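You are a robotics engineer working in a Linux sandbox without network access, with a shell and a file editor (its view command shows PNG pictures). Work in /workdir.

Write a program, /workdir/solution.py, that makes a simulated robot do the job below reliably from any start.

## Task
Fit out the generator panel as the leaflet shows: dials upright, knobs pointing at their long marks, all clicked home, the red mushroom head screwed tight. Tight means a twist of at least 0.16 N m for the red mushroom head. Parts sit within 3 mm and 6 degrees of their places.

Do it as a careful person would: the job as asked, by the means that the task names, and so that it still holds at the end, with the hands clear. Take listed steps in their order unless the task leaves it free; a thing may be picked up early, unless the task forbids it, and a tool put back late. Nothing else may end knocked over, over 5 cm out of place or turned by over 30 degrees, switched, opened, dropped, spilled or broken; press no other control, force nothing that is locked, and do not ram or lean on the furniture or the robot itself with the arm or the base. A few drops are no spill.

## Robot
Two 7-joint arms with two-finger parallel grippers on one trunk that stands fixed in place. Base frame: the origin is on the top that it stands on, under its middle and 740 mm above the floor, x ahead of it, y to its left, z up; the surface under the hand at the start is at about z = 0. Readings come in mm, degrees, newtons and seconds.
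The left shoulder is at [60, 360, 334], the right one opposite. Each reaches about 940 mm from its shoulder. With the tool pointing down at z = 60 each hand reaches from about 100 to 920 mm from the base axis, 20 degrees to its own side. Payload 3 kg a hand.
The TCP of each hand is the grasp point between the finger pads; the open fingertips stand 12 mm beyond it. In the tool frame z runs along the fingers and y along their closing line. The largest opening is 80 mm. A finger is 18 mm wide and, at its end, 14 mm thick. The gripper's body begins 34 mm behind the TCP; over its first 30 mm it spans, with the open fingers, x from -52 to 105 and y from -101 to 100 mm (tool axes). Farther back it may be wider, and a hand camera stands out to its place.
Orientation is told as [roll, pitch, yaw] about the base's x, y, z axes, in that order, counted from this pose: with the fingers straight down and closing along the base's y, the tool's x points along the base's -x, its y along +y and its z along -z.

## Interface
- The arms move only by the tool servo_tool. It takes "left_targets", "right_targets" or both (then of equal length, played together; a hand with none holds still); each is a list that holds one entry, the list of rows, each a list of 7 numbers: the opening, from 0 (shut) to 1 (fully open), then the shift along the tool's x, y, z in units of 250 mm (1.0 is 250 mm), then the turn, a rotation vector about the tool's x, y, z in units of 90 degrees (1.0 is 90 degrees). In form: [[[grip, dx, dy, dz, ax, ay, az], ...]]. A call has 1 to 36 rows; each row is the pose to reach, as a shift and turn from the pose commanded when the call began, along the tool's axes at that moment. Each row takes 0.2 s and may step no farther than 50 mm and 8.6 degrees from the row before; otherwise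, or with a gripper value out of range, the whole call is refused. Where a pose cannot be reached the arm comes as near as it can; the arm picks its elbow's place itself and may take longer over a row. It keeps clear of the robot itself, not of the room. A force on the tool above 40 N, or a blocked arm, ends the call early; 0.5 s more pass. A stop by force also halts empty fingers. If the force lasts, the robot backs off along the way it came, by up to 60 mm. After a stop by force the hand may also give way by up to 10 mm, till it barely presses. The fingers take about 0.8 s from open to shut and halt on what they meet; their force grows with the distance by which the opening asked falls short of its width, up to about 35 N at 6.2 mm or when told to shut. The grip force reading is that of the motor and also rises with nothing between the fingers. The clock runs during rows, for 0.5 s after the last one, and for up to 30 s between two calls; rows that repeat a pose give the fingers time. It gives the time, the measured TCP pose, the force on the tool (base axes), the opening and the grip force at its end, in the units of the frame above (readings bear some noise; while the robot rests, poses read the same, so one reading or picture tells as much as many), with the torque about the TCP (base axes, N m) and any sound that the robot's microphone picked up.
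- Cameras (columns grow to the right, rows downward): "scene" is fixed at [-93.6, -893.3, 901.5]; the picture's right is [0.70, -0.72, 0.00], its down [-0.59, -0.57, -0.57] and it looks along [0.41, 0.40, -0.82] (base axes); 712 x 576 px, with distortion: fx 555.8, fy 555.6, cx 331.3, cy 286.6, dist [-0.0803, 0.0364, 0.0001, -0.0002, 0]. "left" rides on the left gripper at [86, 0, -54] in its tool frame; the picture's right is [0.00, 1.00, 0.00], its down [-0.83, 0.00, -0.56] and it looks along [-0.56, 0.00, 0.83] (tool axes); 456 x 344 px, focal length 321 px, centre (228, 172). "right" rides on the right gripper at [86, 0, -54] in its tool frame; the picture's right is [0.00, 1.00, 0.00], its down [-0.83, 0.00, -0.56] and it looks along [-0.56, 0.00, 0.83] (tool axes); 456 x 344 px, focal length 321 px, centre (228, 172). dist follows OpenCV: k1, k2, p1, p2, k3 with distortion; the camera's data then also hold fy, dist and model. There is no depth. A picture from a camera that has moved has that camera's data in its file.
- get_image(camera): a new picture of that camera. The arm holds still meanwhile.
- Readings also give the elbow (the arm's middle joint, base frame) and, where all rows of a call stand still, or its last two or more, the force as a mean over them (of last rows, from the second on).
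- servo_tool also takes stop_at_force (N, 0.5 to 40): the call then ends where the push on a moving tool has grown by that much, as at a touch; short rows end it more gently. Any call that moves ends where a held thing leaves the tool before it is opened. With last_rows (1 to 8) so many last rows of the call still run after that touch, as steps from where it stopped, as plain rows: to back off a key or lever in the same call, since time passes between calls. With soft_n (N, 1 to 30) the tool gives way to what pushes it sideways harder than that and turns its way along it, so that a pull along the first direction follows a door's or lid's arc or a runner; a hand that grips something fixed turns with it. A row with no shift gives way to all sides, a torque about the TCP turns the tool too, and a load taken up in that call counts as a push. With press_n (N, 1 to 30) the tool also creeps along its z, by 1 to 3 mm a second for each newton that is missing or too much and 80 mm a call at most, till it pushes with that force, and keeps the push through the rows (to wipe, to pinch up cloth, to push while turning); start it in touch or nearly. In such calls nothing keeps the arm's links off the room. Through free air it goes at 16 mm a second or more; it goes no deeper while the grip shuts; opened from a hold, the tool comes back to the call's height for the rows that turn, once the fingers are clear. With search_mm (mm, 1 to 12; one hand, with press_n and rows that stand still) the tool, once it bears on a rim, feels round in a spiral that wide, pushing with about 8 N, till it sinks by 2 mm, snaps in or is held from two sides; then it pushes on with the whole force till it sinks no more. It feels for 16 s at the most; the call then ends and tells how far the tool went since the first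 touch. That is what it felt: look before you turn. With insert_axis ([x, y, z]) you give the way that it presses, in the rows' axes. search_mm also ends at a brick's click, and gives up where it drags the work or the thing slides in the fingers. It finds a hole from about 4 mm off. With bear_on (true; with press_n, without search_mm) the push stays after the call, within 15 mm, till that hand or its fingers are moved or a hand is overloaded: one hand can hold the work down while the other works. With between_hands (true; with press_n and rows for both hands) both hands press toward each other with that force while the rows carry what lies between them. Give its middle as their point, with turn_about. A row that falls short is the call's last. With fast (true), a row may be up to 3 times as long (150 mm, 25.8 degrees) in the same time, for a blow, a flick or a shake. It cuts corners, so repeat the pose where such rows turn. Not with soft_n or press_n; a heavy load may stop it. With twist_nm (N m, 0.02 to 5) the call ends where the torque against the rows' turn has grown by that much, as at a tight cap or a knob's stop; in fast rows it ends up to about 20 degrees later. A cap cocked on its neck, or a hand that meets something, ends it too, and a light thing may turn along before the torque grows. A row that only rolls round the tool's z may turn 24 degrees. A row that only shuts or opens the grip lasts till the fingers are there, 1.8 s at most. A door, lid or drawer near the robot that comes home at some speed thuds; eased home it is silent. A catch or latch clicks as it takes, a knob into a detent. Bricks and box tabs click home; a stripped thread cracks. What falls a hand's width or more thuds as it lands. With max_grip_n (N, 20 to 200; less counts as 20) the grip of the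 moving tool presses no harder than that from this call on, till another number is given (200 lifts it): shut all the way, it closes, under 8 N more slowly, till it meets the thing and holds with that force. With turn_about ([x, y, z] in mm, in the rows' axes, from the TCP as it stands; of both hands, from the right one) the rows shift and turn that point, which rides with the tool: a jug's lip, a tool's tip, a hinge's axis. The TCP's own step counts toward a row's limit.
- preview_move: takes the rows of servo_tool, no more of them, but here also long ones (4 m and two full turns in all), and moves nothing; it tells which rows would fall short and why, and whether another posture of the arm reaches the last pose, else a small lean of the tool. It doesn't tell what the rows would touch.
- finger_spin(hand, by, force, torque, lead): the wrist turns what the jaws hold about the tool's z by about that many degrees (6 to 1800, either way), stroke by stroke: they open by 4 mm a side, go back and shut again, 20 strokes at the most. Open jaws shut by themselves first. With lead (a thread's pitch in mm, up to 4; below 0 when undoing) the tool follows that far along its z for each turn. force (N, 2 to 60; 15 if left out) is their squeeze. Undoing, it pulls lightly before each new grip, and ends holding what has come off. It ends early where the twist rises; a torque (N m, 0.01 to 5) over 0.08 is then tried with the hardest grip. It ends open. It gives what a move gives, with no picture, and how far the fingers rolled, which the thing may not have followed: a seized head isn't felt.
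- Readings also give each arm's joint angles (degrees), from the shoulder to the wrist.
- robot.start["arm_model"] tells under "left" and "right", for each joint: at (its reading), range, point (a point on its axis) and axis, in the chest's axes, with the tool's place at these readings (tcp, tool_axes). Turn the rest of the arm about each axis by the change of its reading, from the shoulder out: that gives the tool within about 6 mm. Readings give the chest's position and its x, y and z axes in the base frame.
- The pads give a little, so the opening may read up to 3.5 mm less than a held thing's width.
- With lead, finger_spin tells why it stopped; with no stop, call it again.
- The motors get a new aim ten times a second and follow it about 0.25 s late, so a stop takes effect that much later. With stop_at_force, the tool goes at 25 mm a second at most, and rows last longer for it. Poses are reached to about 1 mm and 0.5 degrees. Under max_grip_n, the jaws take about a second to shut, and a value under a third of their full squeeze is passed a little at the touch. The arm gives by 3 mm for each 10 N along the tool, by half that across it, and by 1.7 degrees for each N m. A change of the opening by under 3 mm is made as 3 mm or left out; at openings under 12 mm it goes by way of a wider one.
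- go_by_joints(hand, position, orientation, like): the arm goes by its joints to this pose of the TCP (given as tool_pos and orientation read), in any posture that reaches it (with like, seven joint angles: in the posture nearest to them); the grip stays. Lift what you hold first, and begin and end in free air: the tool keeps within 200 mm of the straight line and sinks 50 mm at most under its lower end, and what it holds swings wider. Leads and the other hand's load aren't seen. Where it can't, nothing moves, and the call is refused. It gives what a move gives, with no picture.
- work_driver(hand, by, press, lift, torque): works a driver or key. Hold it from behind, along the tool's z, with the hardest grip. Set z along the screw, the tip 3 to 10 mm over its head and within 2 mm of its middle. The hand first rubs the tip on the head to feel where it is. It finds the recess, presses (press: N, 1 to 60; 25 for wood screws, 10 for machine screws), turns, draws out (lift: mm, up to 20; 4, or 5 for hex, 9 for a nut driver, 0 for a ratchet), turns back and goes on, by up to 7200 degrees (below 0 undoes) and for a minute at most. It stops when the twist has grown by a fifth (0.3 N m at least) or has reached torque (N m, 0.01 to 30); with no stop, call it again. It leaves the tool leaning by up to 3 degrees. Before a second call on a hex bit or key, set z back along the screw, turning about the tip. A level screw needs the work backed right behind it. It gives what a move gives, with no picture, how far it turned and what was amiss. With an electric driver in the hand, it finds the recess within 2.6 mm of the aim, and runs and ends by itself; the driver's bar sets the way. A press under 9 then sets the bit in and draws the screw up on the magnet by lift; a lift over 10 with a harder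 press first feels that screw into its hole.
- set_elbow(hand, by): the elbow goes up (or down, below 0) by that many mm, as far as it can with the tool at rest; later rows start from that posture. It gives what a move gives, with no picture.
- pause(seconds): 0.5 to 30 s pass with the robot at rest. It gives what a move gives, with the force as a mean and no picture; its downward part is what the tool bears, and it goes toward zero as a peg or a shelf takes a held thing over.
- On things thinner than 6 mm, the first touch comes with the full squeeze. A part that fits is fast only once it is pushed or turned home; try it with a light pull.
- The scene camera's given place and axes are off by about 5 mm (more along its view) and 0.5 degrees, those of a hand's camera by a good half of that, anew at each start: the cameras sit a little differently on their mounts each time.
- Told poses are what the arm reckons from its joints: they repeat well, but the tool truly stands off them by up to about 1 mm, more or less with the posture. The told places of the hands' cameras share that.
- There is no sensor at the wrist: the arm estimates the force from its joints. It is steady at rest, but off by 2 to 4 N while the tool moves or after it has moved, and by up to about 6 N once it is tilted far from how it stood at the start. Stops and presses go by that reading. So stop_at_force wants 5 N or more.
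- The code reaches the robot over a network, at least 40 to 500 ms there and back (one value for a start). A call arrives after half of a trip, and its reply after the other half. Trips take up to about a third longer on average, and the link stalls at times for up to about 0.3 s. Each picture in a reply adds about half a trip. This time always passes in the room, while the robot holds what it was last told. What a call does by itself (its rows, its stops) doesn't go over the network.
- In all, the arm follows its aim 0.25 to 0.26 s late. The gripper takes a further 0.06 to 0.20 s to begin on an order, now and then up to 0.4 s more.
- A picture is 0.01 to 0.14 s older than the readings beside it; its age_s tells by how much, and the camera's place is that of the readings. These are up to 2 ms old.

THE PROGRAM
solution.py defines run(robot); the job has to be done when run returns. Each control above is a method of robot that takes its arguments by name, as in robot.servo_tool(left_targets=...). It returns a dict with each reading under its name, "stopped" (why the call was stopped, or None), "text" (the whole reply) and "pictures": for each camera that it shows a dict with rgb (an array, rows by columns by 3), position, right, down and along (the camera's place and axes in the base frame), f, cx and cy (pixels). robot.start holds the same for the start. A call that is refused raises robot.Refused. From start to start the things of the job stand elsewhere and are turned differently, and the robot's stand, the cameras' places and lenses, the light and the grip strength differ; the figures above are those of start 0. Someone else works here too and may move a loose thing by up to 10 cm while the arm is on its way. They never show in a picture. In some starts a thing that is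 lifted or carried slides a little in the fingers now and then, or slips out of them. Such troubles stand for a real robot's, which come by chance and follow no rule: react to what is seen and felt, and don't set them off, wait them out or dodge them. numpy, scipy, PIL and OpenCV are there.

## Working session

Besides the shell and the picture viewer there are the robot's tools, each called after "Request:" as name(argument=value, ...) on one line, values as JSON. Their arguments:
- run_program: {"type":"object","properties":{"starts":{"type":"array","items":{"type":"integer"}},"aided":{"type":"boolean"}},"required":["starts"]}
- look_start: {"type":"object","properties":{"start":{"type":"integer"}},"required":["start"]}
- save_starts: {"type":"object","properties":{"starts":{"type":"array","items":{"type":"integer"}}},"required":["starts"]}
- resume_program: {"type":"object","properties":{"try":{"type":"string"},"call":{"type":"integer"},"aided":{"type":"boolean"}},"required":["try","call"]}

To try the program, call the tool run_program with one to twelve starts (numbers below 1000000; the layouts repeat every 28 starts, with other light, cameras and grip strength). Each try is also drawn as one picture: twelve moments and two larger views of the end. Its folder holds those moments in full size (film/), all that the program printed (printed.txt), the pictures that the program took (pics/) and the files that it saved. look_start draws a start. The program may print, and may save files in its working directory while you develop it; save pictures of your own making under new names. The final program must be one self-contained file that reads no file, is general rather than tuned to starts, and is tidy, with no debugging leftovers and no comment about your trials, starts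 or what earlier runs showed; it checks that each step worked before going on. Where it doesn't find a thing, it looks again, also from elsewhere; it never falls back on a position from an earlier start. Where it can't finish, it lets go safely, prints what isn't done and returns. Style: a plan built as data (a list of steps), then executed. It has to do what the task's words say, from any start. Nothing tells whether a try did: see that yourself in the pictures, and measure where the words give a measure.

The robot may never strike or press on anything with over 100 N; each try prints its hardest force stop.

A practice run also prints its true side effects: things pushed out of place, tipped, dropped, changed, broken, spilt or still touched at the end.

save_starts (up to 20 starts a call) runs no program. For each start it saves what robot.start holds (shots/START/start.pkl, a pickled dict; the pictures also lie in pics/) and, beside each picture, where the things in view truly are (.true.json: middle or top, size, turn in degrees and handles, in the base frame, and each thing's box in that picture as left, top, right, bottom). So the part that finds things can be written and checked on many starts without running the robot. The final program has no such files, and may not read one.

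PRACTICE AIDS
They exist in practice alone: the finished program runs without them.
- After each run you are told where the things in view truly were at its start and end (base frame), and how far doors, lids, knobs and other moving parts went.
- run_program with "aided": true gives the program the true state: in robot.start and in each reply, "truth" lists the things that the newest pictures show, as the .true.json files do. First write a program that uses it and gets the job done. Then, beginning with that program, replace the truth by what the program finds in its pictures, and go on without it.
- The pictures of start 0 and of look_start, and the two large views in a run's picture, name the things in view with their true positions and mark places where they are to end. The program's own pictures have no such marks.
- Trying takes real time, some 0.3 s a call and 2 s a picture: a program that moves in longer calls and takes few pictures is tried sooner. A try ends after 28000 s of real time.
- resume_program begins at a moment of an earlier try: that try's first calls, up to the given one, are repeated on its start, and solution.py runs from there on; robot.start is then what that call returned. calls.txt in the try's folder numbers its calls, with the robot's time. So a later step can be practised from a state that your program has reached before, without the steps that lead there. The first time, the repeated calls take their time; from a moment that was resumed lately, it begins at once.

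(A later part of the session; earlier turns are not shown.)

```bash
cd /workdir; cat src/10_head.py src/20_shapes.py src/30_vision.py
```

```text
"""Fits out the generator panel as its leaflet shows.

Lengths are in mm and angles in degrees, in the robot's base frame unless said otherwise.
"""
import re
from contextlib import contextmanager, suppress
from copy import copy
from dataclasses import dataclass, field, replace
from functools import lru_cache, partial
from itertools import product

import cv2
import numpy as np
from scipy.optimize import least_squares
from scipy.spatial.transform import Rotation

UP = np.array([0.0, 0.0, 1.0])


# ---------------------------------------------------------------- poses

def turn(axis, degrees):
    return Rotation.from_euler(axis, degrees, degrees=True).as_matrix()


def angle_of(rotation):
    return np.degrees(Rotation.from_matrix(rotation).magnitude())


def wrapped(degrees, period=360):
    return (degrees + period / 2) % period - period / 2


@dataclass(frozen=True)
class Pose:
    p: np.ndarray
    R: np.ndarray

    @staticmethod
    def upright(x, y, z=0.0, yaw=0.0):
        return Pose(np.array([x, y, z], float), turn('z', yaw))

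    def __mul__(self, other):
        return Pose(self.p + self.R @ other.p, self.R @ other.R)

    def __call__(self, points):
        return self.p + np.asarray(points) @ self.R.T

    def inverse(self):
        return Pose(-self.R.T @ self.p, self.R.T)

    def shifted(self, shift):
        return Pose(self.p + shift, self.R)

    def at_height(self, z):
        return Pose(np.array([self.p[0], self.p[1], z]), self.R)

    def nudged(self, change, about=None):
        """The pose after a shift, change[:3], and a turn about a point, change[3:]."""
        about = self.p if about is None else about
        rotation = Rotation.from_rotvec(change[3:], degrees=True).as_matrix()
        return Pose(about + change[:3] + rotation @ (self.p - about), rotation @ self.R)

    @property
    def yaw(self):
        return np.degrees(np.arctan2(-self.R[0, 1], self.R[1, 1]))

    @property
    def tilt(self):
        return np.degrees(np.arccos(np.clip(self.R[2, 2], -1, 1)))


# ---------------------------------------------------------------- what the things look like

# Colours, with the brightness of the panel's top as 1, and between which factors the light may scale them.
COLOURS = {
    'table': ((0.85, 0.85, 0.85), 0.65, 1.25), 'panel': ((0.92, 1.0, 0.965), 0.6, 1.15),
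    'label': ((0.33, 0.33, 0.33), 0.5, 4.0), 'hole': ((0.1, 0.11, 0.1), 0.2, 6.0),
    'body': ((0.25, 0.25, 0.25), 0.3, 1.7), 'chrome': ((0.7, 0.7, 0.7), 0.4, 2.2),
    'dial': ((1.3, 1.3, 1.3), 0.88, 1.2), 'strip': ((0.4, 0.4, 0.4), 0.6, 1.6),
    'pointer': ((1.2, 1.2, 1.2), 0.6, 1.2), 'paper': ((1.2, 1.2, 1.2), 0.8, 1.2),
    'black': ((0.33, 0.33, 0.34), 0.5, 1.65), 'grey': ((0.7, 0.72, 0.75), 0.6, 1.2),
    'white': ((1.25, 1.25, 1.25), 0.82, 1.2), 'yellow': ((1.2, 1.0, 0.3), 0.45, 1.3),
    'green': ((0.35, 0.85, 0.48), 0.45, 1.4), 'blue': ((0.31, 0.5, 1.02), 0.5, 1.3),
    'red': ((1.03, 0.31, 0.3), 0.45, 1.3), 'navy': ((0.35, 0.49, 0.82), 0.5, 1.3),
}
CODE = {name: code for code, name in enumerate(COLOURS)}
PALETTE = np.array([colour for colour, _, _ in COLOURS.values()], np.float32)
UNKNOWN = 255


# A shape is a list of convex pieces from the foot up: (colour, lower outline, upper outline).
# Once a part is mounted, its x axis points to the panel's far edge.

def circle(width, z, x=0.0, y=0.0):
    a = np.linspace(0, 2 * np.pi, 32, endpoint=False)
    return np.c_[x + width / 2 * np.cos(a), y + width / 2 * np.sin(a), np.full(len(a), z)]


def oblong(length, width, z, x=0.0, y=0.0):
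    return np.array([x, y, z]) + np.array([[1, 1, 0], [-1, 1, 0], [-1, -1, 0], [1, -1, 0]]) * [length / 2, width / 2, 0]


def square(width, z):
    return oblong(width, width, z)


def stack(outline, colour, *levels):
    """The pieces between successive (width, height) levels."""
    return [(colour, outline(*low), outline(*high)) for low, high in zip(levels, levels[1:])]


def decal(colour, outline):
    return [(colour, outline, outline)]


def corners_of(shape):
    return np.vstack([outline for _, *outlines in shape for outline in outlines])


def meter(colour):
    return (stack(square, 'body', (43.6, 0), (43.6, 30)) + stack(square, colour, (47.6, 30), (47.6, 40.5))
            + decal('dial', square(39.8, 41)) + decal('strip', oblong(9.5, 39.8, 41, x=-15.15)))


def lamp(colour):
    return (stack(circle, 'body', (18, 0), (21.2, 2), (21.2, 24)) + stack(circle, 'chrome', (28.4, 24), (28.4, 28.1))
            + stack(circle, colour, (27, 28.1), (27, 35.1), (22, 36.3), (10, 37.6)))


def button(colour):
    return (stack(square, 'body', (20.8, 0), (20.8, 24)) + stack(square, 'grey', (27.3, 24), (27.3, 34.5))
            + stack(square, colour, (22, 34.5), (22, 37.2)))


def knob(colour):
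    return (stack(circle, colour, (29.8, 0), (29.8, 2.9)) + stack(circle, colour, (25.7, 2.9), (24.1, 18.8))
            + decal('pointer', oblong(11.2, 2.55, 18.8, x=7.3)))


def collar(colour):
    return stack(circle, colour, (48.2, 0), (48.2, 9)) + decal('grey', circle(22.8, 9))


def mushroom(colour):
    return (stack(circle, colour, (21.4, 0), (21.4, 10.5))
            + stack(circle, colour, (39.2, 10.5), (39.2, 21), (34, 23), (22, 25)))


@dataclass(frozen=True)
class Kind:
    """A kind of part. Heights on the part count from its foot, `entry` and `home` from the panel's top."""
    draw: callable
    size: float          # its greatest width
    height: float
    width: float         # where the fingers hold it
    finger_tips: tuple   # the height that they reach down to, and the highest at which they still hold
    square: bool
    symmetry: float      # the turn after which it looks the same; 0 if it is round
    entry: float         # where its foot meets the place
    home: float          # where its foot ends
    fastening: str
    leans: tuple         # of the hand that mounts it: the least, the best, the most
    rests: tuple         # the tilts at which it may lie once it has toppled
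    steady: float        # the greatest tilt from which it is sure to fall back on its foot


METER = Kind(meter, 48, 41, 47.5, (32.5, 36), True, 360, 0, -30, 'click', (0, 14, 30), (86, 180), 20)
LAMP = Kind(lamp, 29, 38, 27, (26.5, 30.5), False, 0, 0, -24, 'click', (0, 21, 40), (81, 180), 10)
BUTTON = Kind(button, 28, 38, 27.2, (26.5, 30.5), True, 90, 0, -24, 'click', (0, 25, 40), (82, 180), 10)
KNOB = Kind(knob, 30, 19, 24.5, (5.5, 12), False, 360, 13, 1, 'click', (0, 25, 40), (96, 180), 30)
COLLAR = Kind(collar, 48, 9, 47, (2.5, 5.5), False, 0, 24, 0, 'loose', (-10, 0, 20), (), 0)
MUSHROOM = Kind(mushroom, 40, 26, 39, (9, 15), False, 0, 24, 15, 'thread', (0, 0, 0), (50, 90, 180), 20)


@dataclass(eq=False)
class Part:
    name: str
    kind: Kind
    colour: str
    place: tuple             # on the panel's top, from its middle: toward the far edge, toward the left
    pose: Pose = None        # where it is believed to be
    tilt: float = 0.0        # at which it last lay
    lost: bool = False       # whether it has to be looked for again
    stayed: bool = False     # whether the last search for it found it where it was believed to be
    mounted: bool = False
    mirages: list = field(default_factory=list)     # where it seemed to be, but was not
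    shape: list = field(init=False)

    def __post_init__(self):
        self.shape = self.kind.draw(self.colour)

    @property
    def middle(self):
        return np.array([0, 0, self.kind.height / 2])

    @property
    def spot(self):
        """The point under its middle on which it rests."""
        return np.r_[self.pose(self.middle)[:2], self.pose(corners_of(self.shape))[:, 2].min()]

    def may_be_at(self, position):
        """Unless it is lost, it can only have been moved a little way."""
        return (position[0] > 0 and all(np.linalg.norm(position - mirage) > 8 for mirage in self.mirages)
                and (self.lost or self.pose is None or np.linalg.norm(position - self.pose.p) < 130))

    def lying(self, tilt):
        """Its pose with its middle over the origin, its head tilted toward x and its lowest point on the table."""
        tilted = Pose(np.zeros(3), turn('y', tilt))
        return tilted.shifted(-np.array([tilted(self.middle)[0], 0, tilted(corners_of(self.shape))[:, 2].min()]))


def leaflet_steps():
    """The job, in the order of the leaflet's steps."""
    return [
        Part('black meter', METER, 'black', (60, 108)),
        Part('grey meter', METER, 'grey', (60, 34)),
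        Part('white meter', METER, 'white', (60, -40)),
        Part('yellow collar', COLLAR, 'yellow', STUD_PLACE),
        Part('red mushroom head', MUSHROOM, 'red', STUD_PLACE),
        Part('white lamp', LAMP, 'white', (-5, 116)),
        Part('yellow lamp', LAMP, 'yellow', (-5, 58)),
        Part('green lamp', LAMP, 'green', (-5, 0)),
        Part('blue lamp', LAMP, 'blue', (-5, -58)),
        Part('red lamp', LAMP, 'red', (-5, -116)),
        Part('green button', BUTTON, 'green', (-62, 116)),
        Part('red button', BUTTON, 'red', (-62, 58)),
        Part('black button', BUTTON, 'black', (-62, 0)),
        Part('black knob', KNOB, 'black', (-62, -58)),
        Part('blue knob', KNOB, 'navy', (-62, -116)),
    ]


# The panel, from the middle of its top.
PANEL_SIZE = np.array([200.0, 300.0])
PANEL_HEIGHT = 50.0
STUD_PLACE = (60, -112)
PANEL_BOX = [('body', oblong(*PANEL_SIZE, -PANEL_HEIGHT), oblong(*PANEL_SIZE, 0))] + decal('panel', oblong(*PANEL_SIZE, 0))
PANEL_PRINT = sum(
    [decal('hole', oblong(45, 45, 0, 60, y)) + decal('label', oblong(9.5, 48, 0.5, 29.3, y)) for y in (108, 34, -40)]
    + [decal('hole', circle(22.3, 0, -5, y)) + decal('label', oblong(9.5, 48, 0.5, -26.3, y))
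       + decal('label', oblong(9.5, 48, 0.5, -84.4, y)) for y in (116, 58, 0, -58, -116)]
    + [decal('hole', oblong(22.3, 22.3, 0, -62, y)) for y in (116, 58, 0)], [])
PANEL_LUGS = [('chrome', oblong(26, 24, -PANEL_HEIGHT, 0, y), oblong(26, 24, 8 - PANEL_HEIGHT, 0, y)) for y in (-161, 161)]
SHAFT = stack(circle, 'chrome', (6, 0), (6, 13))
STUD = stack(circle, 'body', (21.6, 0), (21.6, 13.3), (17, 15.3)) + stack(circle, 'chrome', (8.2, 15.3), (8.2, 23))

# The leaflet's sheet, from the middle of its lower edge: x runs up its slope.
LEAFLET_SLOPE = 60.0
LEAFLET_SHEET = decal('paper', oblong(305, 420, 0, 152.5))
LEAFLET_PRINT = decal('table', oblong(325, 440, 0, 152.5)) + LEAFLET_SHEET + sum(
    (decal(colour, oblong(length, width, 0, x, y)) for colour, x, y, length, width in (
        ('table', 290, 70, 18, 265), ('strip', 230, 135, 60, 100), ('table', 220, 0, 50, 70),
        ('table', 210, -108, 45, 80), ('table', 122, 160, 45, 80), ('table', 130, 0, 50, 80),
        ('table', 130, -133, 50, 80), ('table', 45, 155, 62, 95), ('strip', 52, 0, 62, 100),
        ('strip', 48, -133, 68, 105))), [])


# ---------------------------------------------------------------- pictures

def unlikeness(image, colour, dim, bright):
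    """How far each pixel is from a colour in any light from dim to bright, up to a limit."""
    light = np.clip((image * colour).sum(-1) / (colour * colour).sum(-1), dim, bright)
    rest = image - light[..., None] * colour
    if colour.ndim == 1 and np.ptp(colour) > 0.2:
        hue = colour - colour.mean()
        rest = image - np.clip(image @ hue / (hue @ hue), dim, bright)[..., None] * colour
        rest = 1.4 * (rest - np.clip(rest.mean(-1, keepdims=True), -0.2, 0.4))
    return np.minimum(np.linalg.norm(rest, axis=2), 0.25)


class View:
    """A picture and its camera. `mount` is the shift and turn by which the camera sits off its given place."""

    def __init__(self, picture, mount=np.zeros(6), white=160.0):
        self.picture = picture
        self.image = picture['rgb'].astype(np.float32) / np.float32(white)
        self.size = self.image.shape[1::-1]
        self.unlikeness = {}
        self.remount(mount)

    def remount(self, mount):
        given = Rotation.from_matrix([self.picture[k] for k in ('right', 'down', 'along')]).as_matrix()
        self.origin = self.picture['position'] + mount[:3] @ given
        self.axes = Rotation.from_rotvec(mount[3:], degrees=True).as_matrix() @ given

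    def project(self, points):
        local = (points - self.origin) @ self.axes.T
        flat = local[..., :2] / np.maximum(local[..., 2:], 1.0)
        k1, k2 = self.picture.get('dist', (0, 0))[:2]
        r2 = np.minimum((flat ** 2).sum(-1, keepdims=True), 2.0)
        return flat * (1 + k1 * r2 + k2 * r2 ** 2) * self.picture['f'] + self.centre

    def cast(self, pixels, z):
        """Where the rays through these pixels meet the level z."""
        flat = (np.asarray(pixels) - self.centre) / self.picture['f']
        rays = flat @ self.axes[:2] + self.axes[2]
        return self.origin + rays * (z - self.origin[2]) / rays[..., 2:]

    @property
    def centre(self):
        return np.array([self.picture['cx'], self.picture['cy']]) - 0.5

    def inside(self, pixels, margin=0):
        return ((pixels >= margin) & (pixels <= np.subtract(self.size, 1 + margin))).all(-1)

    def unlike(self, code):
        if code not in self.unlikeness:
            self.unlikeness[code] = unlikeness(self.image, PALETTE[code], *list(COLOURS.values())[code][1:])
        return self.unlikeness[code]

    def sample(self, pixels):
        """Colours at a two-dimensional array of pixel places."""
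        pixels = pixels.astype(np.float32)
        return cv2.remap(self.image, pixels[..., 0], pixels[..., 1], cv2.INTER_CUBIC, borderMode=cv2.BORDER_REPLICATE)


def faces(view, shape, pose):
    """The outlines that a shape shows, the farthest first: (colour code, corners in the shape's axes)."""
    eye = pose.inverse()(view.origin)[2]
    shown = []
    below = [piece for piece in shape if piece[1][0, 2] <= eye]
    above = [piece for piece in shape if piece[1][0, 2] > eye and piece[1] is not piece[2]]
    for colour, low, high in above[::-1] + below:
        corners = np.vstack([low, high])
        hull = cv2.convexHull(view.project(pose(corners)).astype(np.float32), returnPoints=False)
        shown.append((CODE[colour], corners[hull[:, 0]]))
    return shown


def paint(canvas, view, shape, pose, code=None, scale=1, corner=(0, 0)):
    """Draws a shape's colour codes, or one code all over it, on a canvas that begins at the pixel `corner`."""
    for own, corners in faces(view, shape, pose):
        pixels = (view.project(pose(corners)) - corner + 0.5) * scale - 0.5
        cv2.fillConvexPoly(canvas, np.round(pixels * 16).astype(np.int32), own if code is None else code, shift=4)
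    return canvas


def cover(view, things, margin=0):
    """The pixels that these (shape, pose) pairs take up."""
    canvas = np.zeros(view.size[::-1], np.uint8)
    for shape, pose in things:
        paint(canvas, view, shape, pose, 1)
    return cv2.dilate(canvas, np.ones((2 * margin + 1,) * 2, np.uint8)) > 0


def find_edges(view, shape, pose, reach, hidden=None):
    """Looks for a shape's edges within `reach` pixels of where the pose puts them.

    Gives the points of the shape that were found, their pixels, the edges' normals and how many were looked for.
    """
    fine = 4
    canvas = paint(np.zeros(np.multiply(view.size[::-1], fine), np.uint8), view, shape, pose, scale=fine)
    points, normals, codes = [], [], []
    for code, corners in faces(view, shape, pose):
        pixels = view.project(pose(corners))
        steps = np.roll(pixels, -1, 0) - pixels
        lengths = np.linalg.norm(steps, axis=1) + 1e-9
        along = np.r_[0, np.cumsum(lengths)]
        places = np.arange(1.0, along[-1], 2.0)
        side = np.searchsorted(along, places) - 1
        share = ((places - along[side]) / lengths[side])[:, None]
        points.append(corners[side] * (1 - share) + np.roll(corners, -1, 0)[side] * share)
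        normals.append((steps / lengths[:, None])[side, ::-1] * [1, -1])
        codes.append(np.full(len(side), code))
    points, normals, codes = np.vstack(points), np.vstack(normals), np.concatenate(codes)
    pixels = view.project(pose(points))
    keep = view.inside(pixels, reach + 2)
    if hidden is not None:
        keep[keep] = ~hidden[tuple(np.round(pixels[keep]).astype(int).T[::-1])]
    points, normals, codes, pixels = points[keep], normals[keep], codes[keep], pixels[keep]
    inner, outer = (canvas[tuple(np.round((pixels + way * normals + 0.5) * fine - 0.5).astype(int).T[::-1])]
                    for way in (-0.6, 0.6))
    keep = (inner == codes) & (outer != codes)
    points, normals, pixels, inner, outer = points[keep], normals[keep], pixels[keep], inner[keep], outer[keep]
    if not len(points):
        return points, pixels, normals, 0
    offsets = np.arange(-reach - 0.75, reach + 0.76, 0.25)
    profiles = view.sample(pixels[:, None] + normals[:, None] * offsets[:, None])
    slopes = profiles[:, 4:] - profiles[:, :-4]
    beyond = np.where(outer[:, None] == CODE['table'], profiles[:, -1], PALETTE[outer])
    contrast = beyond - PALETTE[inner]
    contrast -= 0.6 * contrast.mean(1, keepdims=True)
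    strength = np.einsum('nsc,nc->ns', slopes, contrast / (np.linalg.norm(contrast, axis=1, keepdims=True) + 1e-6))
    rows, best = np.arange(len(points)), strength[:, 1:-1].argmax(1) + 1
    before, peak, after = (strength[rows, best + k] for k in (-1, 0, 1))
    found = (peak > 0.04) & (peak >= before) & (peak >= after)
    offset = offsets[best + 2] + 0.125 * (before - after) / np.minimum(before - 2 * peak + after, -1e-6)
    return points[found], (pixels + normals * offset[:, None])[found], normals[found], len(points)


def edge_errors(view, pose, edges):
    points, pixels, normals, _ = edges
    return ((view.project(pose(points)) - pixels) * normals).sum(1)


def softened(errors):
    """Errors in pixels, shrunk so that the large ones count less."""
    return errors * np.sqrt(2 / (1 + np.hypot(1, errors / 0.4)))


def fit(view, shape, posed, spread, hidden=None, reaches=(3, 2, 1.5, 1.5), guess=None, finder=find_edges):
    """Fits a shape to a picture. `posed` makes a pose from numbers that lie about `spread` round zero.

    Gives the numbers and the share of the shape's edges that the picture bears out.
    """
    spread = np.asarray(spread, float)
    numbers = np.zeros(len(spread)) if guess is None else guess
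    for reach in reaches:
        edges = finder(view, shape, posed(numbers), reach, hidden)
        if len(edges[0]) < 12:
            return numbers, 0.0
        numbers = least_squares(lambda x: np.r_[softened(edge_errors(view, posed(x), edges)), x / spread], numbers,
                                x_scale=spread, max_nfev=12).x
    return numbers, (abs(edge_errors(view, posed(numbers), edges)) < 0.9).sum() / edges[3]
```

```bash
cd /workdir; cat src/35_find.py src/40_reach.py
```

```text
# ---------------------------------------------------------------- finding the panel and the leaflet

def find_print(view, shape, poses, slack, step=2.5):
    """Finds a flat print in the planes of these poses, up to `slack` off each; gives its likeness and pose."""
    corners = corners_of(shape)[:, :2]
    low, high = corners.min(0), corners.max(0)
    pattern = np.zeros((high - low).astype(int), np.float32)
    for colour, outline, _ in shape:
        cv2.fillConvexPoly(pattern, np.round(outline[:, :2] - low).astype(np.int32)[:, ::-1],
                           float(PALETTE[CODE[colour], 1]))
    pattern = cv2.resize(pattern, None, fx=1 / step, fy=1 / step, interpolation=cv2.INTER_AREA)
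    pad = (np.array(slack) / step).astype(int)
    xs, ys = (low[k] + step * (np.arange(-pad[k], pattern.shape[k] + pad[k]) + 0.5) for k in (0, 1))
    grid = np.stack(np.meshgrid(xs, ys, [0.0], indexing='ij'), -1)[:, :, 0]
    grey = cv2.GaussianBlur(view.image[..., 1], (0, 0), 0.8)
    best = (-1.0, None)
    for pose in poses:
        pixels = view.project(pose(grid)).astype(np.float32)
        flat = cv2.remap(grey, pixels[..., 0], pixels[..., 1], cv2.INTER_LINEAR, borderValue=float(grey.mean()))
        _, likeness, _, (column, row) = cv2.minMaxLoc(cv2.matchTemplate(flat, pattern, cv2.TM_CCOEFF_NORMED))
        if likeness > best[0]:
            best = (likeness, Pose(pose([*(np.array([row, column]) - pad) * step, 0]), pose.R))
    return best


def find_panel(view):
    poses = [Pose.upright(330, -350, PANEL_HEIGHT, yaw) for yaw in np.arange(-30, 30.1, 1.5)]
    likeness, pose = find_print(view, PANEL_BOX[1:] + PANEL_PRINT, poses, (160, 350))
    return pose if likeness > 0.55 else None


def find_leaflet(view, panel):
    slope = Pose(np.zeros(3), turn('y', -LEAFLET_SLOPE))
    poses = [panel.at_height(0) * Pose.upright(x, 0, 0, yaw) * slope
             for x in range(105, 250, 5) for yaw in range(-16, 17, 2)]
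    likeness, pose = find_print(view, LEAFLET_PRINT, poses, (5, 300), step=5)
    return pose if likeness > 0.45 else None


def panel_edges(view, shape, panel, reach, hidden):
    """The edges of the labels and the near rims of the holes; a far rim blends into the hole's wall."""
    points, pixels, normals, sought = find_edges(view, shape, panel, reach, hidden)
    keep = (points[:, 2] > 0.1) | (((view.project(view.origin - 100 * UP) - pixels) * normals).sum(1) > 0)
    return points[keep], pixels[keep], normals[keep], sought - (~keep).sum()


def calibrate(views, hidden, panel, doubt):
    """The panel's pose and the camera's mount that agree best with several pictures, and the error left."""
    def posed(numbers):
        for view in views:
            view.remount(numbers[3:])
        return panel.nudged(np.r_[numbers[:2], 0, 0, 0, numbers[2]])

    def errors(numbers):
        pose = posed(numbers)
        return np.concatenate([edge_errors(view, pose, edges) for view, edges in zip(views, found)])

    spread = np.array([doubt, doubt, doubt / 7, 1, 1, 1.5, 0.1, 0.1, 0.1])
    numbers = np.zeros(9)
    for reach in (9, 7, 5, 3, 2):
        pose = posed(numbers)
        found = [panel_edges(view, PANEL_PRINT, pose, reach, mask) for view, mask in zip(views, hidden)]
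        numbers = least_squares(lambda x: np.r_[errors(x), x / spread], numbers, loss='soft_l1', f_scale=0.4,
                                x_scale='jac', max_nfev=20).x
    return posed(numbers), numbers[3:], np.median(abs(errors(numbers)))


def light_on_panel(views, panel):
    """The pixel value of a neutral grey that is as bright as the panel's top."""
    bare = panel([[x, y, 0] for x in (-45, -5, 15) for y in (-140, -87, -29, 29, 87, 140)])
    shades = np.vstack([view.sample(view.project(bare)[None])[0][view.inside(view.project(bare))] for view in views])
    return np.median(shades, 0) / PALETTE[CODE['panel']]


# ---------------------------------------------------------------- finding the parts

@dataclass
class Sighting:
    part: Part
    pose: Pose
    evidence: float      # mm^2 of the picture that the part explains, weighted by how well
    seen: float = 0.0    # the share of the part that is in sight
    edges: float = 0.0   # the share of its edges that were found, which holds up in the hand's shadow too

    def convinces(self, strictness):
        return self.evidence > 0.06 * strictness * self.seen * self.part.kind.size ** 2

    def confirms(self):
        """Whether it is good enough for a part in a place where that was expected."""
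        return self.seen > 0.6 and (self.convinces(0.5) or self.edges > 0.65)

    def refutes(self):
        return self.seen > 0.95 and self.edges < 0.3 and not self.convinces(0.2)


def disc(width):
    return cv2.getStructuringElement(cv2.MORPH_ELLIPSE, (int(width) | 1,) * 2)


class Search:
    """Looks in one picture for parts that rest at one level, given the colour codes expected there without them."""

    def __init__(self, view, expected, level):
        self.view, self.level = view, level
        self.gains = {}
        self.scale = view.picture['f'] / max(view.origin[2], 150)
        self.clutter = self.find_clutter(expected == CODE['table'])
        self.hidden = (expected == UNKNOWN) | self.clutter
        table = (expected == CODE['table']) & ~self.clutter
        self.background = unlikeness(view.image, self.local_colour(table), 0.75, 1.08)
        self.bare = table & (self.background < 0.06)
        self.background[cv2.dilate(table.astype(np.uint8), disc(5)) == 0] = 1
        for code in set(np.unique(expected)) - {CODE['table'], UNKNOWN}:
            near = cv2.dilate((expected == code).astype(np.uint8), disc(5)) > 0
            self.background[near] = np.minimum(self.background, view.unlike(code))[near]

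    def find_clutter(self, open_ground):
        """The pixels of things that are neither the table nor small enough to be a part."""
        image = self.view.image
        strange = (np.ptp(image, axis=2) > 0.1) & open_ground
        strange = cv2.morphologyEx(strange.astype(np.uint8), cv2.MORPH_OPEN, disc(3))
        solid = cv2.morphologyEx(strange, cv2.MORPH_CLOSE, disc(12 * self.scale))
        large = cv2.erode(solid, disc(65 * self.scale), borderValue=0)
        clutter = np.zeros_like(solid)
        for outline in cv2.findContours(solid, cv2.RETR_EXTERNAL, cv2.CHAIN_APPROX_SIMPLE)[0]:
            patch = cv2.drawContours(np.zeros_like(solid), [outline], 0, 1, -1)
            if (patch & large).any():
                clutter |= patch
        return clutter > 0

    def local_colour(self, table):
        """The table's colour at each pixel, with what stands on it smoothed away."""
        small = cv2.resize(self.view.image, None, fx=0.25, fy=0.25, interpolation=cv2.INTER_AREA)
        shown = cv2.resize(table.astype(np.float32), small.shape[1::-1], interpolation=cv2.INTER_AREA) > 0.99
        shown &= (np.ptp(small, axis=2) < 0.1) & (small[..., 1] > 0.3)
        blur = cv2.GaussianBlur(np.dstack([small, shown]) * shown[..., None], (0, 0), 6 * self.scale)
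        around = (blur[..., :3] + 1e-5 * PALETTE[CODE['table']]) / (blur[..., 3:] + 1e-5)
        filled = np.clip(np.where(shown[..., None], small, around) * 160, 0, 255).astype(np.uint8)
        return cv2.resize(cv2.medianBlur(filled, int(22 * self.scale) | 1).astype(np.float32) / 160, self.view.size)

    def gain(self, code):
        """How much better a colour explains each pixel than the background does."""
        if code not in self.gains:
            self.gains[code] = np.where(self.hidden, np.float32(0), self.background - self.view.unlike(code))
        return self.gains[code]

    def rule_out(self, things):
        """Hides what these (shape, pose) pairs explain from all further searches."""
        self.hidden = self.hidden | cover(self.view, things, int(3 * self.scale))
        self.gains = {}

    def hints(self, part, colours, height, most):
        """The places at this height where the picture shows a patch of these colours, about the part's size."""
        z = self.level + height
        size = int(part.kind.size * 0.8 * self.view.picture['f'] / (self.view.origin[2] - z)) | 1
        gain = np.maximum(np.max([self.gain(CODE[colour]) for colour in colours], 0), 0)
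        patch = cv2.GaussianBlur(gain, (0, 0), size / 3.5) - cv2.blur(gain, (3 * size, 3 * size))
        rows, columns = np.nonzero((patch > 0.015) & (patch == cv2.dilate(patch, np.ones((size, size), np.uint8))))
        order = np.argsort(-patch[rows, columns])[:most]
        return self.view.cast(np.c_[columns, rows][order], z)

    def match(self, part, pose, slack):
        """Slides the part, posed so, by up to `slack` mm to where it explains the picture best."""
        view = self.view
        middle = pose(part.middle)
        scale = view.picture['f'] / np.linalg.norm(middle - view.origin)
        pad, rim = int(slack * scale) + 1, int(3 * scale) + 1
        pixels = view.project(pose(corners_of(part.shape)))
        corner = np.floor(pixels.min(0)).astype(int) - rim
        size = np.ceil(pixels.max(0)).astype(int) + rim + 1 - corner
        if not view.inside(view.project(middle)) or size.max() > 300:
            return Sighting(part, pose, 0.0)
        codes = paint(np.zeros(size[::-1], np.uint8), view, part.shape, pose, corner=corner)
        around = cv2.dilate(codes, np.ones((2 * rim + 1,) * 2, np.uint8)) > 0

        def window(image, margin):
            shift = np.float32([[1, 0, margin - corner[0]], [0, 1, margin - corner[1]]])
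            return cv2.warpAffine(image, shift, tuple(map(int, size + 2 * margin)), flags=cv2.INTER_NEAREST)

        total, own = 0, window(self.gain(CODE[part.colour]), pad)
        for code in np.unique(codes[around]):
            gain = window(self.gain(code), pad) if code else np.float32(0)
            gain = gain - np.maximum(own - np.maximum(gain, 0), 0)
            total = total + cv2.matchTemplate(gain, ((codes == code) & around).astype(np.float32), cv2.TM_CCORR)
        _, best, _, place = cv2.minMaxLoc(total)
        moved = view.cast(view.project(middle) + place - pad, middle[2])
        seen = window((~self.hidden).astype(np.uint8), 0)[codes > 0].mean()
        return Sighting(part, pose.shifted(moved - middle), best / scale ** 2, seen)

    def best_match(self, part, poses, slack):
        return max((self.match(part, pose, slack) for pose in poses), key=evidence_of)

    def near(self, part, pose):
        """The sighting of a part near a pose. A knob's pointer is sought anew if it shows clearly elsewhere."""
        sighting = self.refined(self.match(part, pose, 5))
        if part.kind is not KNOB or pose.tilt > 1 or sighting.seen < 0.8:
            return sighting
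        same = self.match(part, sighting.pose, 0)
        best = self.best_match(part, [sighting.pose * Pose.upright(0, 0, 0, yaw) for yaw in range(10, 360, 10)], 0)
        return self.refined(best) if best.evidence > same.evidence + 2 else sighting

    def standing(self, part):
        """Sightings of a part that stands upright."""
        kind = part.kind
        sightings = []
        for x, y, _ in self.hints(part, ('dial',) if kind is METER else (part.colour,), kind.height, most=6):
            yaws = np.arange(0, kind.symmetry, 15) if kind.square else [0]
            best = self.best_match(part, [Pose.upright(x, y, self.level, yaw) for yaw in yaws], 12)
            if best.evidence > 0.02 * kind.size ** 2:
                yaws = np.arange(0, 360, 10) if kind is KNOB else best.pose.yaw + np.array([-5, 0, 5]) * kind.square
                best = self.best_match(part, [Pose.upright(*best.pose.p, yaw) for yaw in set(yaws)], 2)
                sightings.append(self.refined(best))
        return sightings

    def toppled(self, part):
        """Sightings of a part that lies on its side or stands on its head; in doubt it is taken to be upright."""
        sightings = []
        for x, y, _ in self.hints(part, (part.colour, 'body'), part.kind.size / 2, most=4):
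            for tilt in part.kind.rests:
                yaws = range(0, 360 if tilt < 180 else 90 if part.kind.square else 1, 15)
                best = self.best_match(part, [Pose.upright(x, y, self.level, yaw) * part.lying(tilt) for yaw in yaws], 18)
                if best.evidence > 0.02 * part.kind.size ** 2:
                    sightings.append(self.refined(replace(best, evidence=0.8 * best.evidence)))
        return sightings

    def sunk(self, part, home):
        """Sightings of a part that has dropped into its place; a square one may have stuck there, cocked."""
        cocked = [home.shifted(22 * UP).nudged(np.r_[0, 0, 0, axis * tilt], about=home(part.middle) + 22 * UP)
                  for axis in np.eye(3)[:2] for tilt in (-32, -14, 14, 32)]
        sightings = [self.near(part, pose) for pose in [home.shifted(3 * UP)] + cocked * part.kind.square]
        return [sighting for sighting in sightings if sighting.confirms()]

    def refined(self, sighting):
        """The sighting after a fit of its edges; the fewer of them are found, the less it counts."""
        part, pose = sighting.part, sighting.pose

        def posed(numbers):
            return pose.nudged(numbers, about=pose(part.middle))

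        cocked = bool(1 < pose.tilt < 45)
        spread = np.maximum([3, 3, *np.multiply(cocked, (4, 8, 8)), 8 * bool(part.kind.symmetry or 1 < pose.tilt < 179)], 1e-3)
        numbers, share = fit(self.view, part.shape, posed, spread, self.hidden, (4, 3) * cocked + (2, 1.5))
        if part.kind is METER and pose.tilt < 1:
            share *= self.rim_likeness(part, posed(numbers))
        return Sighting(part, posed(numbers), sighting.evidence * share, sighting.seen, share)

    def rim_likeness(self, part, pose):
        """Meters differ by the shade of their rims, which is judged against their dials."""
        rim, dial = (np.median(self.view.sample(self.view.project(pose(points))[None])[..., 1]) for points in (
            np.vstack([oblong(44, width, 40.5) for width in (10, 30)] + [oblong(width, 44, 40.5) for width in (10, 30)]),
            np.vstack([oblong(length, width, 41, x=5) for length in (4, 24) for width in (12, 32)])))
        shade = PALETTE[CODE[part.colour], 1] / PALETTE[CODE['dial'], 1]
        return np.exp(-((rim / max(dial, 0.1) - shade) / 0.2) ** 2)


def evidence_of(sighting):
    return sighting.evidence


def weighed(sighting, searches):
    """The sighting with the evidence of all the pictures that show its place."""
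    matches = [search.match(sighting.part, sighting.pose, 2) for search in searches]
    matches = [search.refined(match) for search, match in zip(searches, matches) if match.seen > 0.6]
    return Sighting(sighting.part, sighting.pose, np.mean([match.evidence for match in matches] or [0]), sighting.seen)


def share_out(sightings):
    """Gives each part its best sighting, and each place to the part that explains it best."""
    chosen = []
    for sighting in sorted(sightings, key=evidence_of, reverse=True):
        clash = any(other.part is sighting.part or np.linalg.norm(other.pose.p - sighting.pose.p)
                    < (other.part.kind.size + sighting.part.kind.size) * 0.5 for other in chosen)
        if not clash:
            chosen.append(sighting)
    return chosen


# ---------------------------------------------------------------- the robot's shape and reach

TOOL_DOWN = np.diag([-1.0, 1.0, -1.0])
FULL_OPENING = 80.0
PLAY = 9.0               # by how much the fingers open wider than what they take
HOVER = 160.0            # the height at which the hands travel
APPROACH = 55.0          # the last stretch to a grasp, which is straight down
FACING = 20.0            # the bearing in which the right arm waits, which turns its wide shoulder out of the left one's way
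CAMERA = Pose(np.array([86.0, 0, -54]), turn('y', -34.2))     # in the tool's axes, looking along its z


def tool_pose(position, yaw, lean, roll=0.0):
    """With no yaw the camera is on the robot's side of the hand; a lean then points the fingers at the robot."""
    return Pose(np.array(position, float), turn('ZXY', (yaw, roll, lean)) @ TOOL_DOWN)


def block(x, y, z):
    return [('body', *(oblong(x[1] - x[0], y[1] - y[0], level, np.mean(x), np.mean(y)) for level in z))]


def fingers(opening):
    """The fingers' shape, in the tool's axes."""
    return sum((block((-half, half), sorted([side * opening / 2, side * (opening / 2 + thick)]), z)
                for side in (-1, 1) for half, thick, z in ((9, 14, (-6, 12)), (10, 20, (-14, -6)), (11, 27, (-34, -14)))),
               [])


HAND = (block((-17, 17), (-102, 102), (-100, -34)) + block((-21, 21), (-65, 65), (-100, -34))
        + block((-28, 28), (-45, 45), (-100, -60)) + block((-52, -20), (-17, 17), (-80, -44))
        + block((86, 102), (-13, 13), (-82, -47)) + block((76, 109), (-13, 13), (-73, -56))
        + block((28, 76), (-4, 4), (-95, -70)) + block((-42, 42), (-42, 42), (-170, -107)))


def skin(shape, gap=6.0):
    """Points all over the sides and the ends of a shape's pieces."""
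    points = []
    for _, low, high in shape:
        corners = np.vstack([low, high])
        ticks = [np.linspace(a, b, int(np.ceil((b - a) / gap)) + 1) for a, b in zip(corners.min(0), corners.max(0))]
        grid = np.stack(np.meshgrid(*ticks), -1).reshape(-1, 3)
        points.append(grid[(np.isclose(grid, corners.min(0)) | np.isclose(grid, corners.max(0))).any(1)])
    return np.vstack(points)


HAND_SKIN = skin(HAND)


class Chain:
    """An arm's kinematics, for many postures at once."""

    def __init__(self, start, side):
        model = start['arm_model'][side]
        chest = Pose(np.array(start['chest position'], float), np.array(start['chest axes'], float).T)
        self.at, (self.low, self.high) = np.array(model['at']), np.array(model['range']).T
        self.points, axes = chest(model['point']), model['axis'] @ chest.R.T
        self.axes = axes / np.linalg.norm(axes, axis=1, keepdims=True)
        self.tool = Pose(chest(model['tcp']), Rotation.from_matrix(chest.R @ np.transpose(model['tool_axes'])).as_matrix())
        self.shoulder, self.base = self.points[0], self.points[0] * [1, 1, 0]
        self.way = np.sign(self.axes[0, 2])

    def forward(self, joints):
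        """The tool's positions and axes, and a point and the axis of every joint."""
        R, shift, points, axes = np.tile(np.eye(3), (len(joints), 1, 1)), 0, [], []
        for point, axis, change in zip(self.points, self.axes, (joints - self.at).T):
            points.append(R @ point + shift)
            axes.append(R @ axis)
            R = R @ Rotation.from_rotvec(change[:, None] * axis, degrees=True).as_matrix()
            shift = points[-1] - R @ point
        return R @ self.tool.p + shift, R @ self.tool.R, np.stack(points, 1), np.stack(axes, 1)

    def bearing(self, positions):
        return np.degrees(np.arctan2(*(positions - self.base)[..., 1::-1].T))

    def above(self, positions):
        """Where the hand hovers over these positions: near its base it has to draw back as it rises."""
        outward = (positions - self.base) * [1, 1, 0]
        distance = np.linalg.norm(outward, axis=-1, keepdims=True)
        raised = positions + UP * np.maximum(HOVER - positions[..., 2:], 0)
        return raised + outward / distance * 0.4 * np.maximum(260 - distance, 0)

    def inverse(self, positions, R, joints=None):
        """Joints that reach these poses with the elbow up, and how many degrees they leave to the nearest limit."""
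        if joints is None:
            bearing, yaw = self.bearing(positions), np.degrees(np.arctan2(-R[:, 0, 1], R[:, 1, 1]))
            joints = np.tile([0.0, 0, 0, 140, 0, 50, 0], (len(R), 1))
            joints[:, 0], joints[:, 6] = self.way * bearing, self.way * (bearing - yaw)
        joints, free = joints.copy(), [0, 1, 3, 4, 5, 6]
        for _ in range(20):
            tool, axes_now, points, axes = self.forward(joints)
            miss = np.c_[positions - tool, 200 * Rotation.from_matrix(R @ axes_now.transpose(0, 2, 1)).as_rotvec()]
            J = np.concatenate([np.cross(axes, tool[:, None] - points), 200 * axes], 2)[:, free]
            step = np.degrees(np.linalg.solve(J @ J.transpose(0, 2, 1) + 25 * np.eye(6), J @ miss[..., None])[..., 0])
            joints[:, free] += step * np.minimum(1, 25 / (abs(step).max(1, keepdims=True) + 1e-9))
        middle = (self.low + self.high) / 2
        joints = wrapped(joints - middle) + middle
        room = np.minimum(joints - self.low, self.high - joints).min(1)
        return joints, np.where(np.linalg.norm(miss, axis=1) < 0.5, room, -1)


# ---------------------------------------------------------------- what stands in the way

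class Ground:
    """How high things stand over each cell of the table."""
    CELL = 2.0
    CORNER = np.array([-200.0, -950.0])
    CELLS = (500, 750)
    MARGINS = ((1, 14.0), (3, 4.0), (6, 1.0), (9, 0.0))     # a gap in mm, and the cost of having no wider one

    def __init__(self, things, clutter, shoulder):
        self.shoulder = shoulder + np.outer(np.linspace(-75, 75, 7), turn('z', FACING)[:, 1])
        self.height = clutter * np.float32(30)
        for shape, pose in things:
            for _, low, high in shape:
                corners = pose(np.vstack([low, high]))
                hull = cv2.convexHull(self.cells(corners)[:, ::-1].astype(np.int32))
                left, top, width, length = cv2.boundingRect(hull)
                window = self.height[top:top + length, left:left + width]
                piece = cv2.fillConvexPoly(np.zeros_like(window), hull - (left, top), float(corners[:, 2].max()))
                np.maximum(window, piece, out=window)
        self.grown = {}

    @classmethod
    def cells(cls, points):
        return np.clip(np.round((points[..., :2] - cls.CORNER) / cls.CELL).astype(int), 0, np.subtract(cls.CELLS, 1))

    @classmethod
    def middles(cls):
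        return np.dstack([np.indices(cls.CELLS).transpose(1, 2, 0) * cls.CELL + cls.CORNER, np.zeros(cls.CELLS)])

    def gap(self, points, margin):
        """How far points are above whatever stands within `margin` of them."""
        if margin not in self.grown:
            self.grown[margin] = cv2.dilate(self.height, disc(2 * margin / self.CELL + 1))
        cells = self.cells(points)
        return points[..., 2] - self.grown[margin][cells[..., 0], cells[..., 1]]

    def hand_clear(self, positions, R, opening, margin):
        """For which of these poses the hand keeps `margin` off things, as their indices."""
        clear = np.arange(len(R))
        for points, least in ((HAND_SKIN[::9], margin * 0.8), (skin(fingers(opening), 4.0), 1), (HAND_SKIN, margin * 0.8)):
            placed = positions[clear, None] + points @ R[clear].transpose(0, 2, 1)
            clear = clear[self.gap(placed, margin).min(1) > least]
        return clear

    def has_room(self, tool, opening):
        return len(self.hand_clear(tool.p[None], tool.R[None], opening, margin=0)) > 0

    def hand_cost(self, positions, R, opening):
        """What it costs that the hand, posed so, comes close to things; infinite where it comes too close."""
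        cost, clear = np.full(len(R), np.inf), np.arange(len(R))
        for margin, price in self.MARGINS:
            clear = clear[self.hand_clear(positions[clear], R[clear], opening, margin)]
            cost[clear] = price
        return cost

    def arm_clear(self, chain, joints):
        """Whether the forearm and the wrist, which bulges along its axis, keep off things and off the waiting arm."""
        tool, R, points, axes = chain.forward(joints)
        forearm = np.stack([points[:, 4] + share * (points[:, 3] - points[:, 4]) for share in np.linspace(0, 0.4, 5)], 1)
        links = np.hstack([forearm, np.stack([points[:, 4:7:2].mean(1), tool - 225 * R[:, :, 2]], 1)])
        bulge = np.hstack([forearm[:, :3] + side * axes[:, 5:6] for side in (-78, 78)])
        apart = np.linalg.norm(bulge[:, :, None] - self.shoulder, axis=-1).min((1, 2))
        return (self.gap(links, 58).min(1) > 58) & (apart > 120)


def reach_costs(chain, ground, poses, opening, from_above=True):
    """What each pose costs an arm, which as a rule comes down to it from above; infinite where it cannot."""
    positions, R = np.array([pose.p for pose in poses]), np.array([pose.R for pose in poses])
    cost = np.concatenate([ground.hand_cost(positions[k:k + 500], R[k:k + 500], opening) for k in range(0, len(R), 500)])
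    clear = np.isfinite(cost)
    if clear.any():
        positions, R = positions[clear], R[clear]
        higher = [positions + UP * np.clip(HOVER - positions[:, 2:], 0, APPROACH), chain.above(positions)]
        joints, room, twist = None, np.inf, 0
        for level in [positions] + higher * from_above:
            joints, room_here = chain.inverse(level, R, joints)
            room = np.minimum(room, np.where(ground.arm_clear(chain, joints), room_here, 0))
            twist = np.maximum(twist, abs(joints[:, 4]))
        cost[clear] += np.where(room > 1, (twist / 40) ** 2 + 4 / np.maximum(room, 1), np.inf)
    return cost
```

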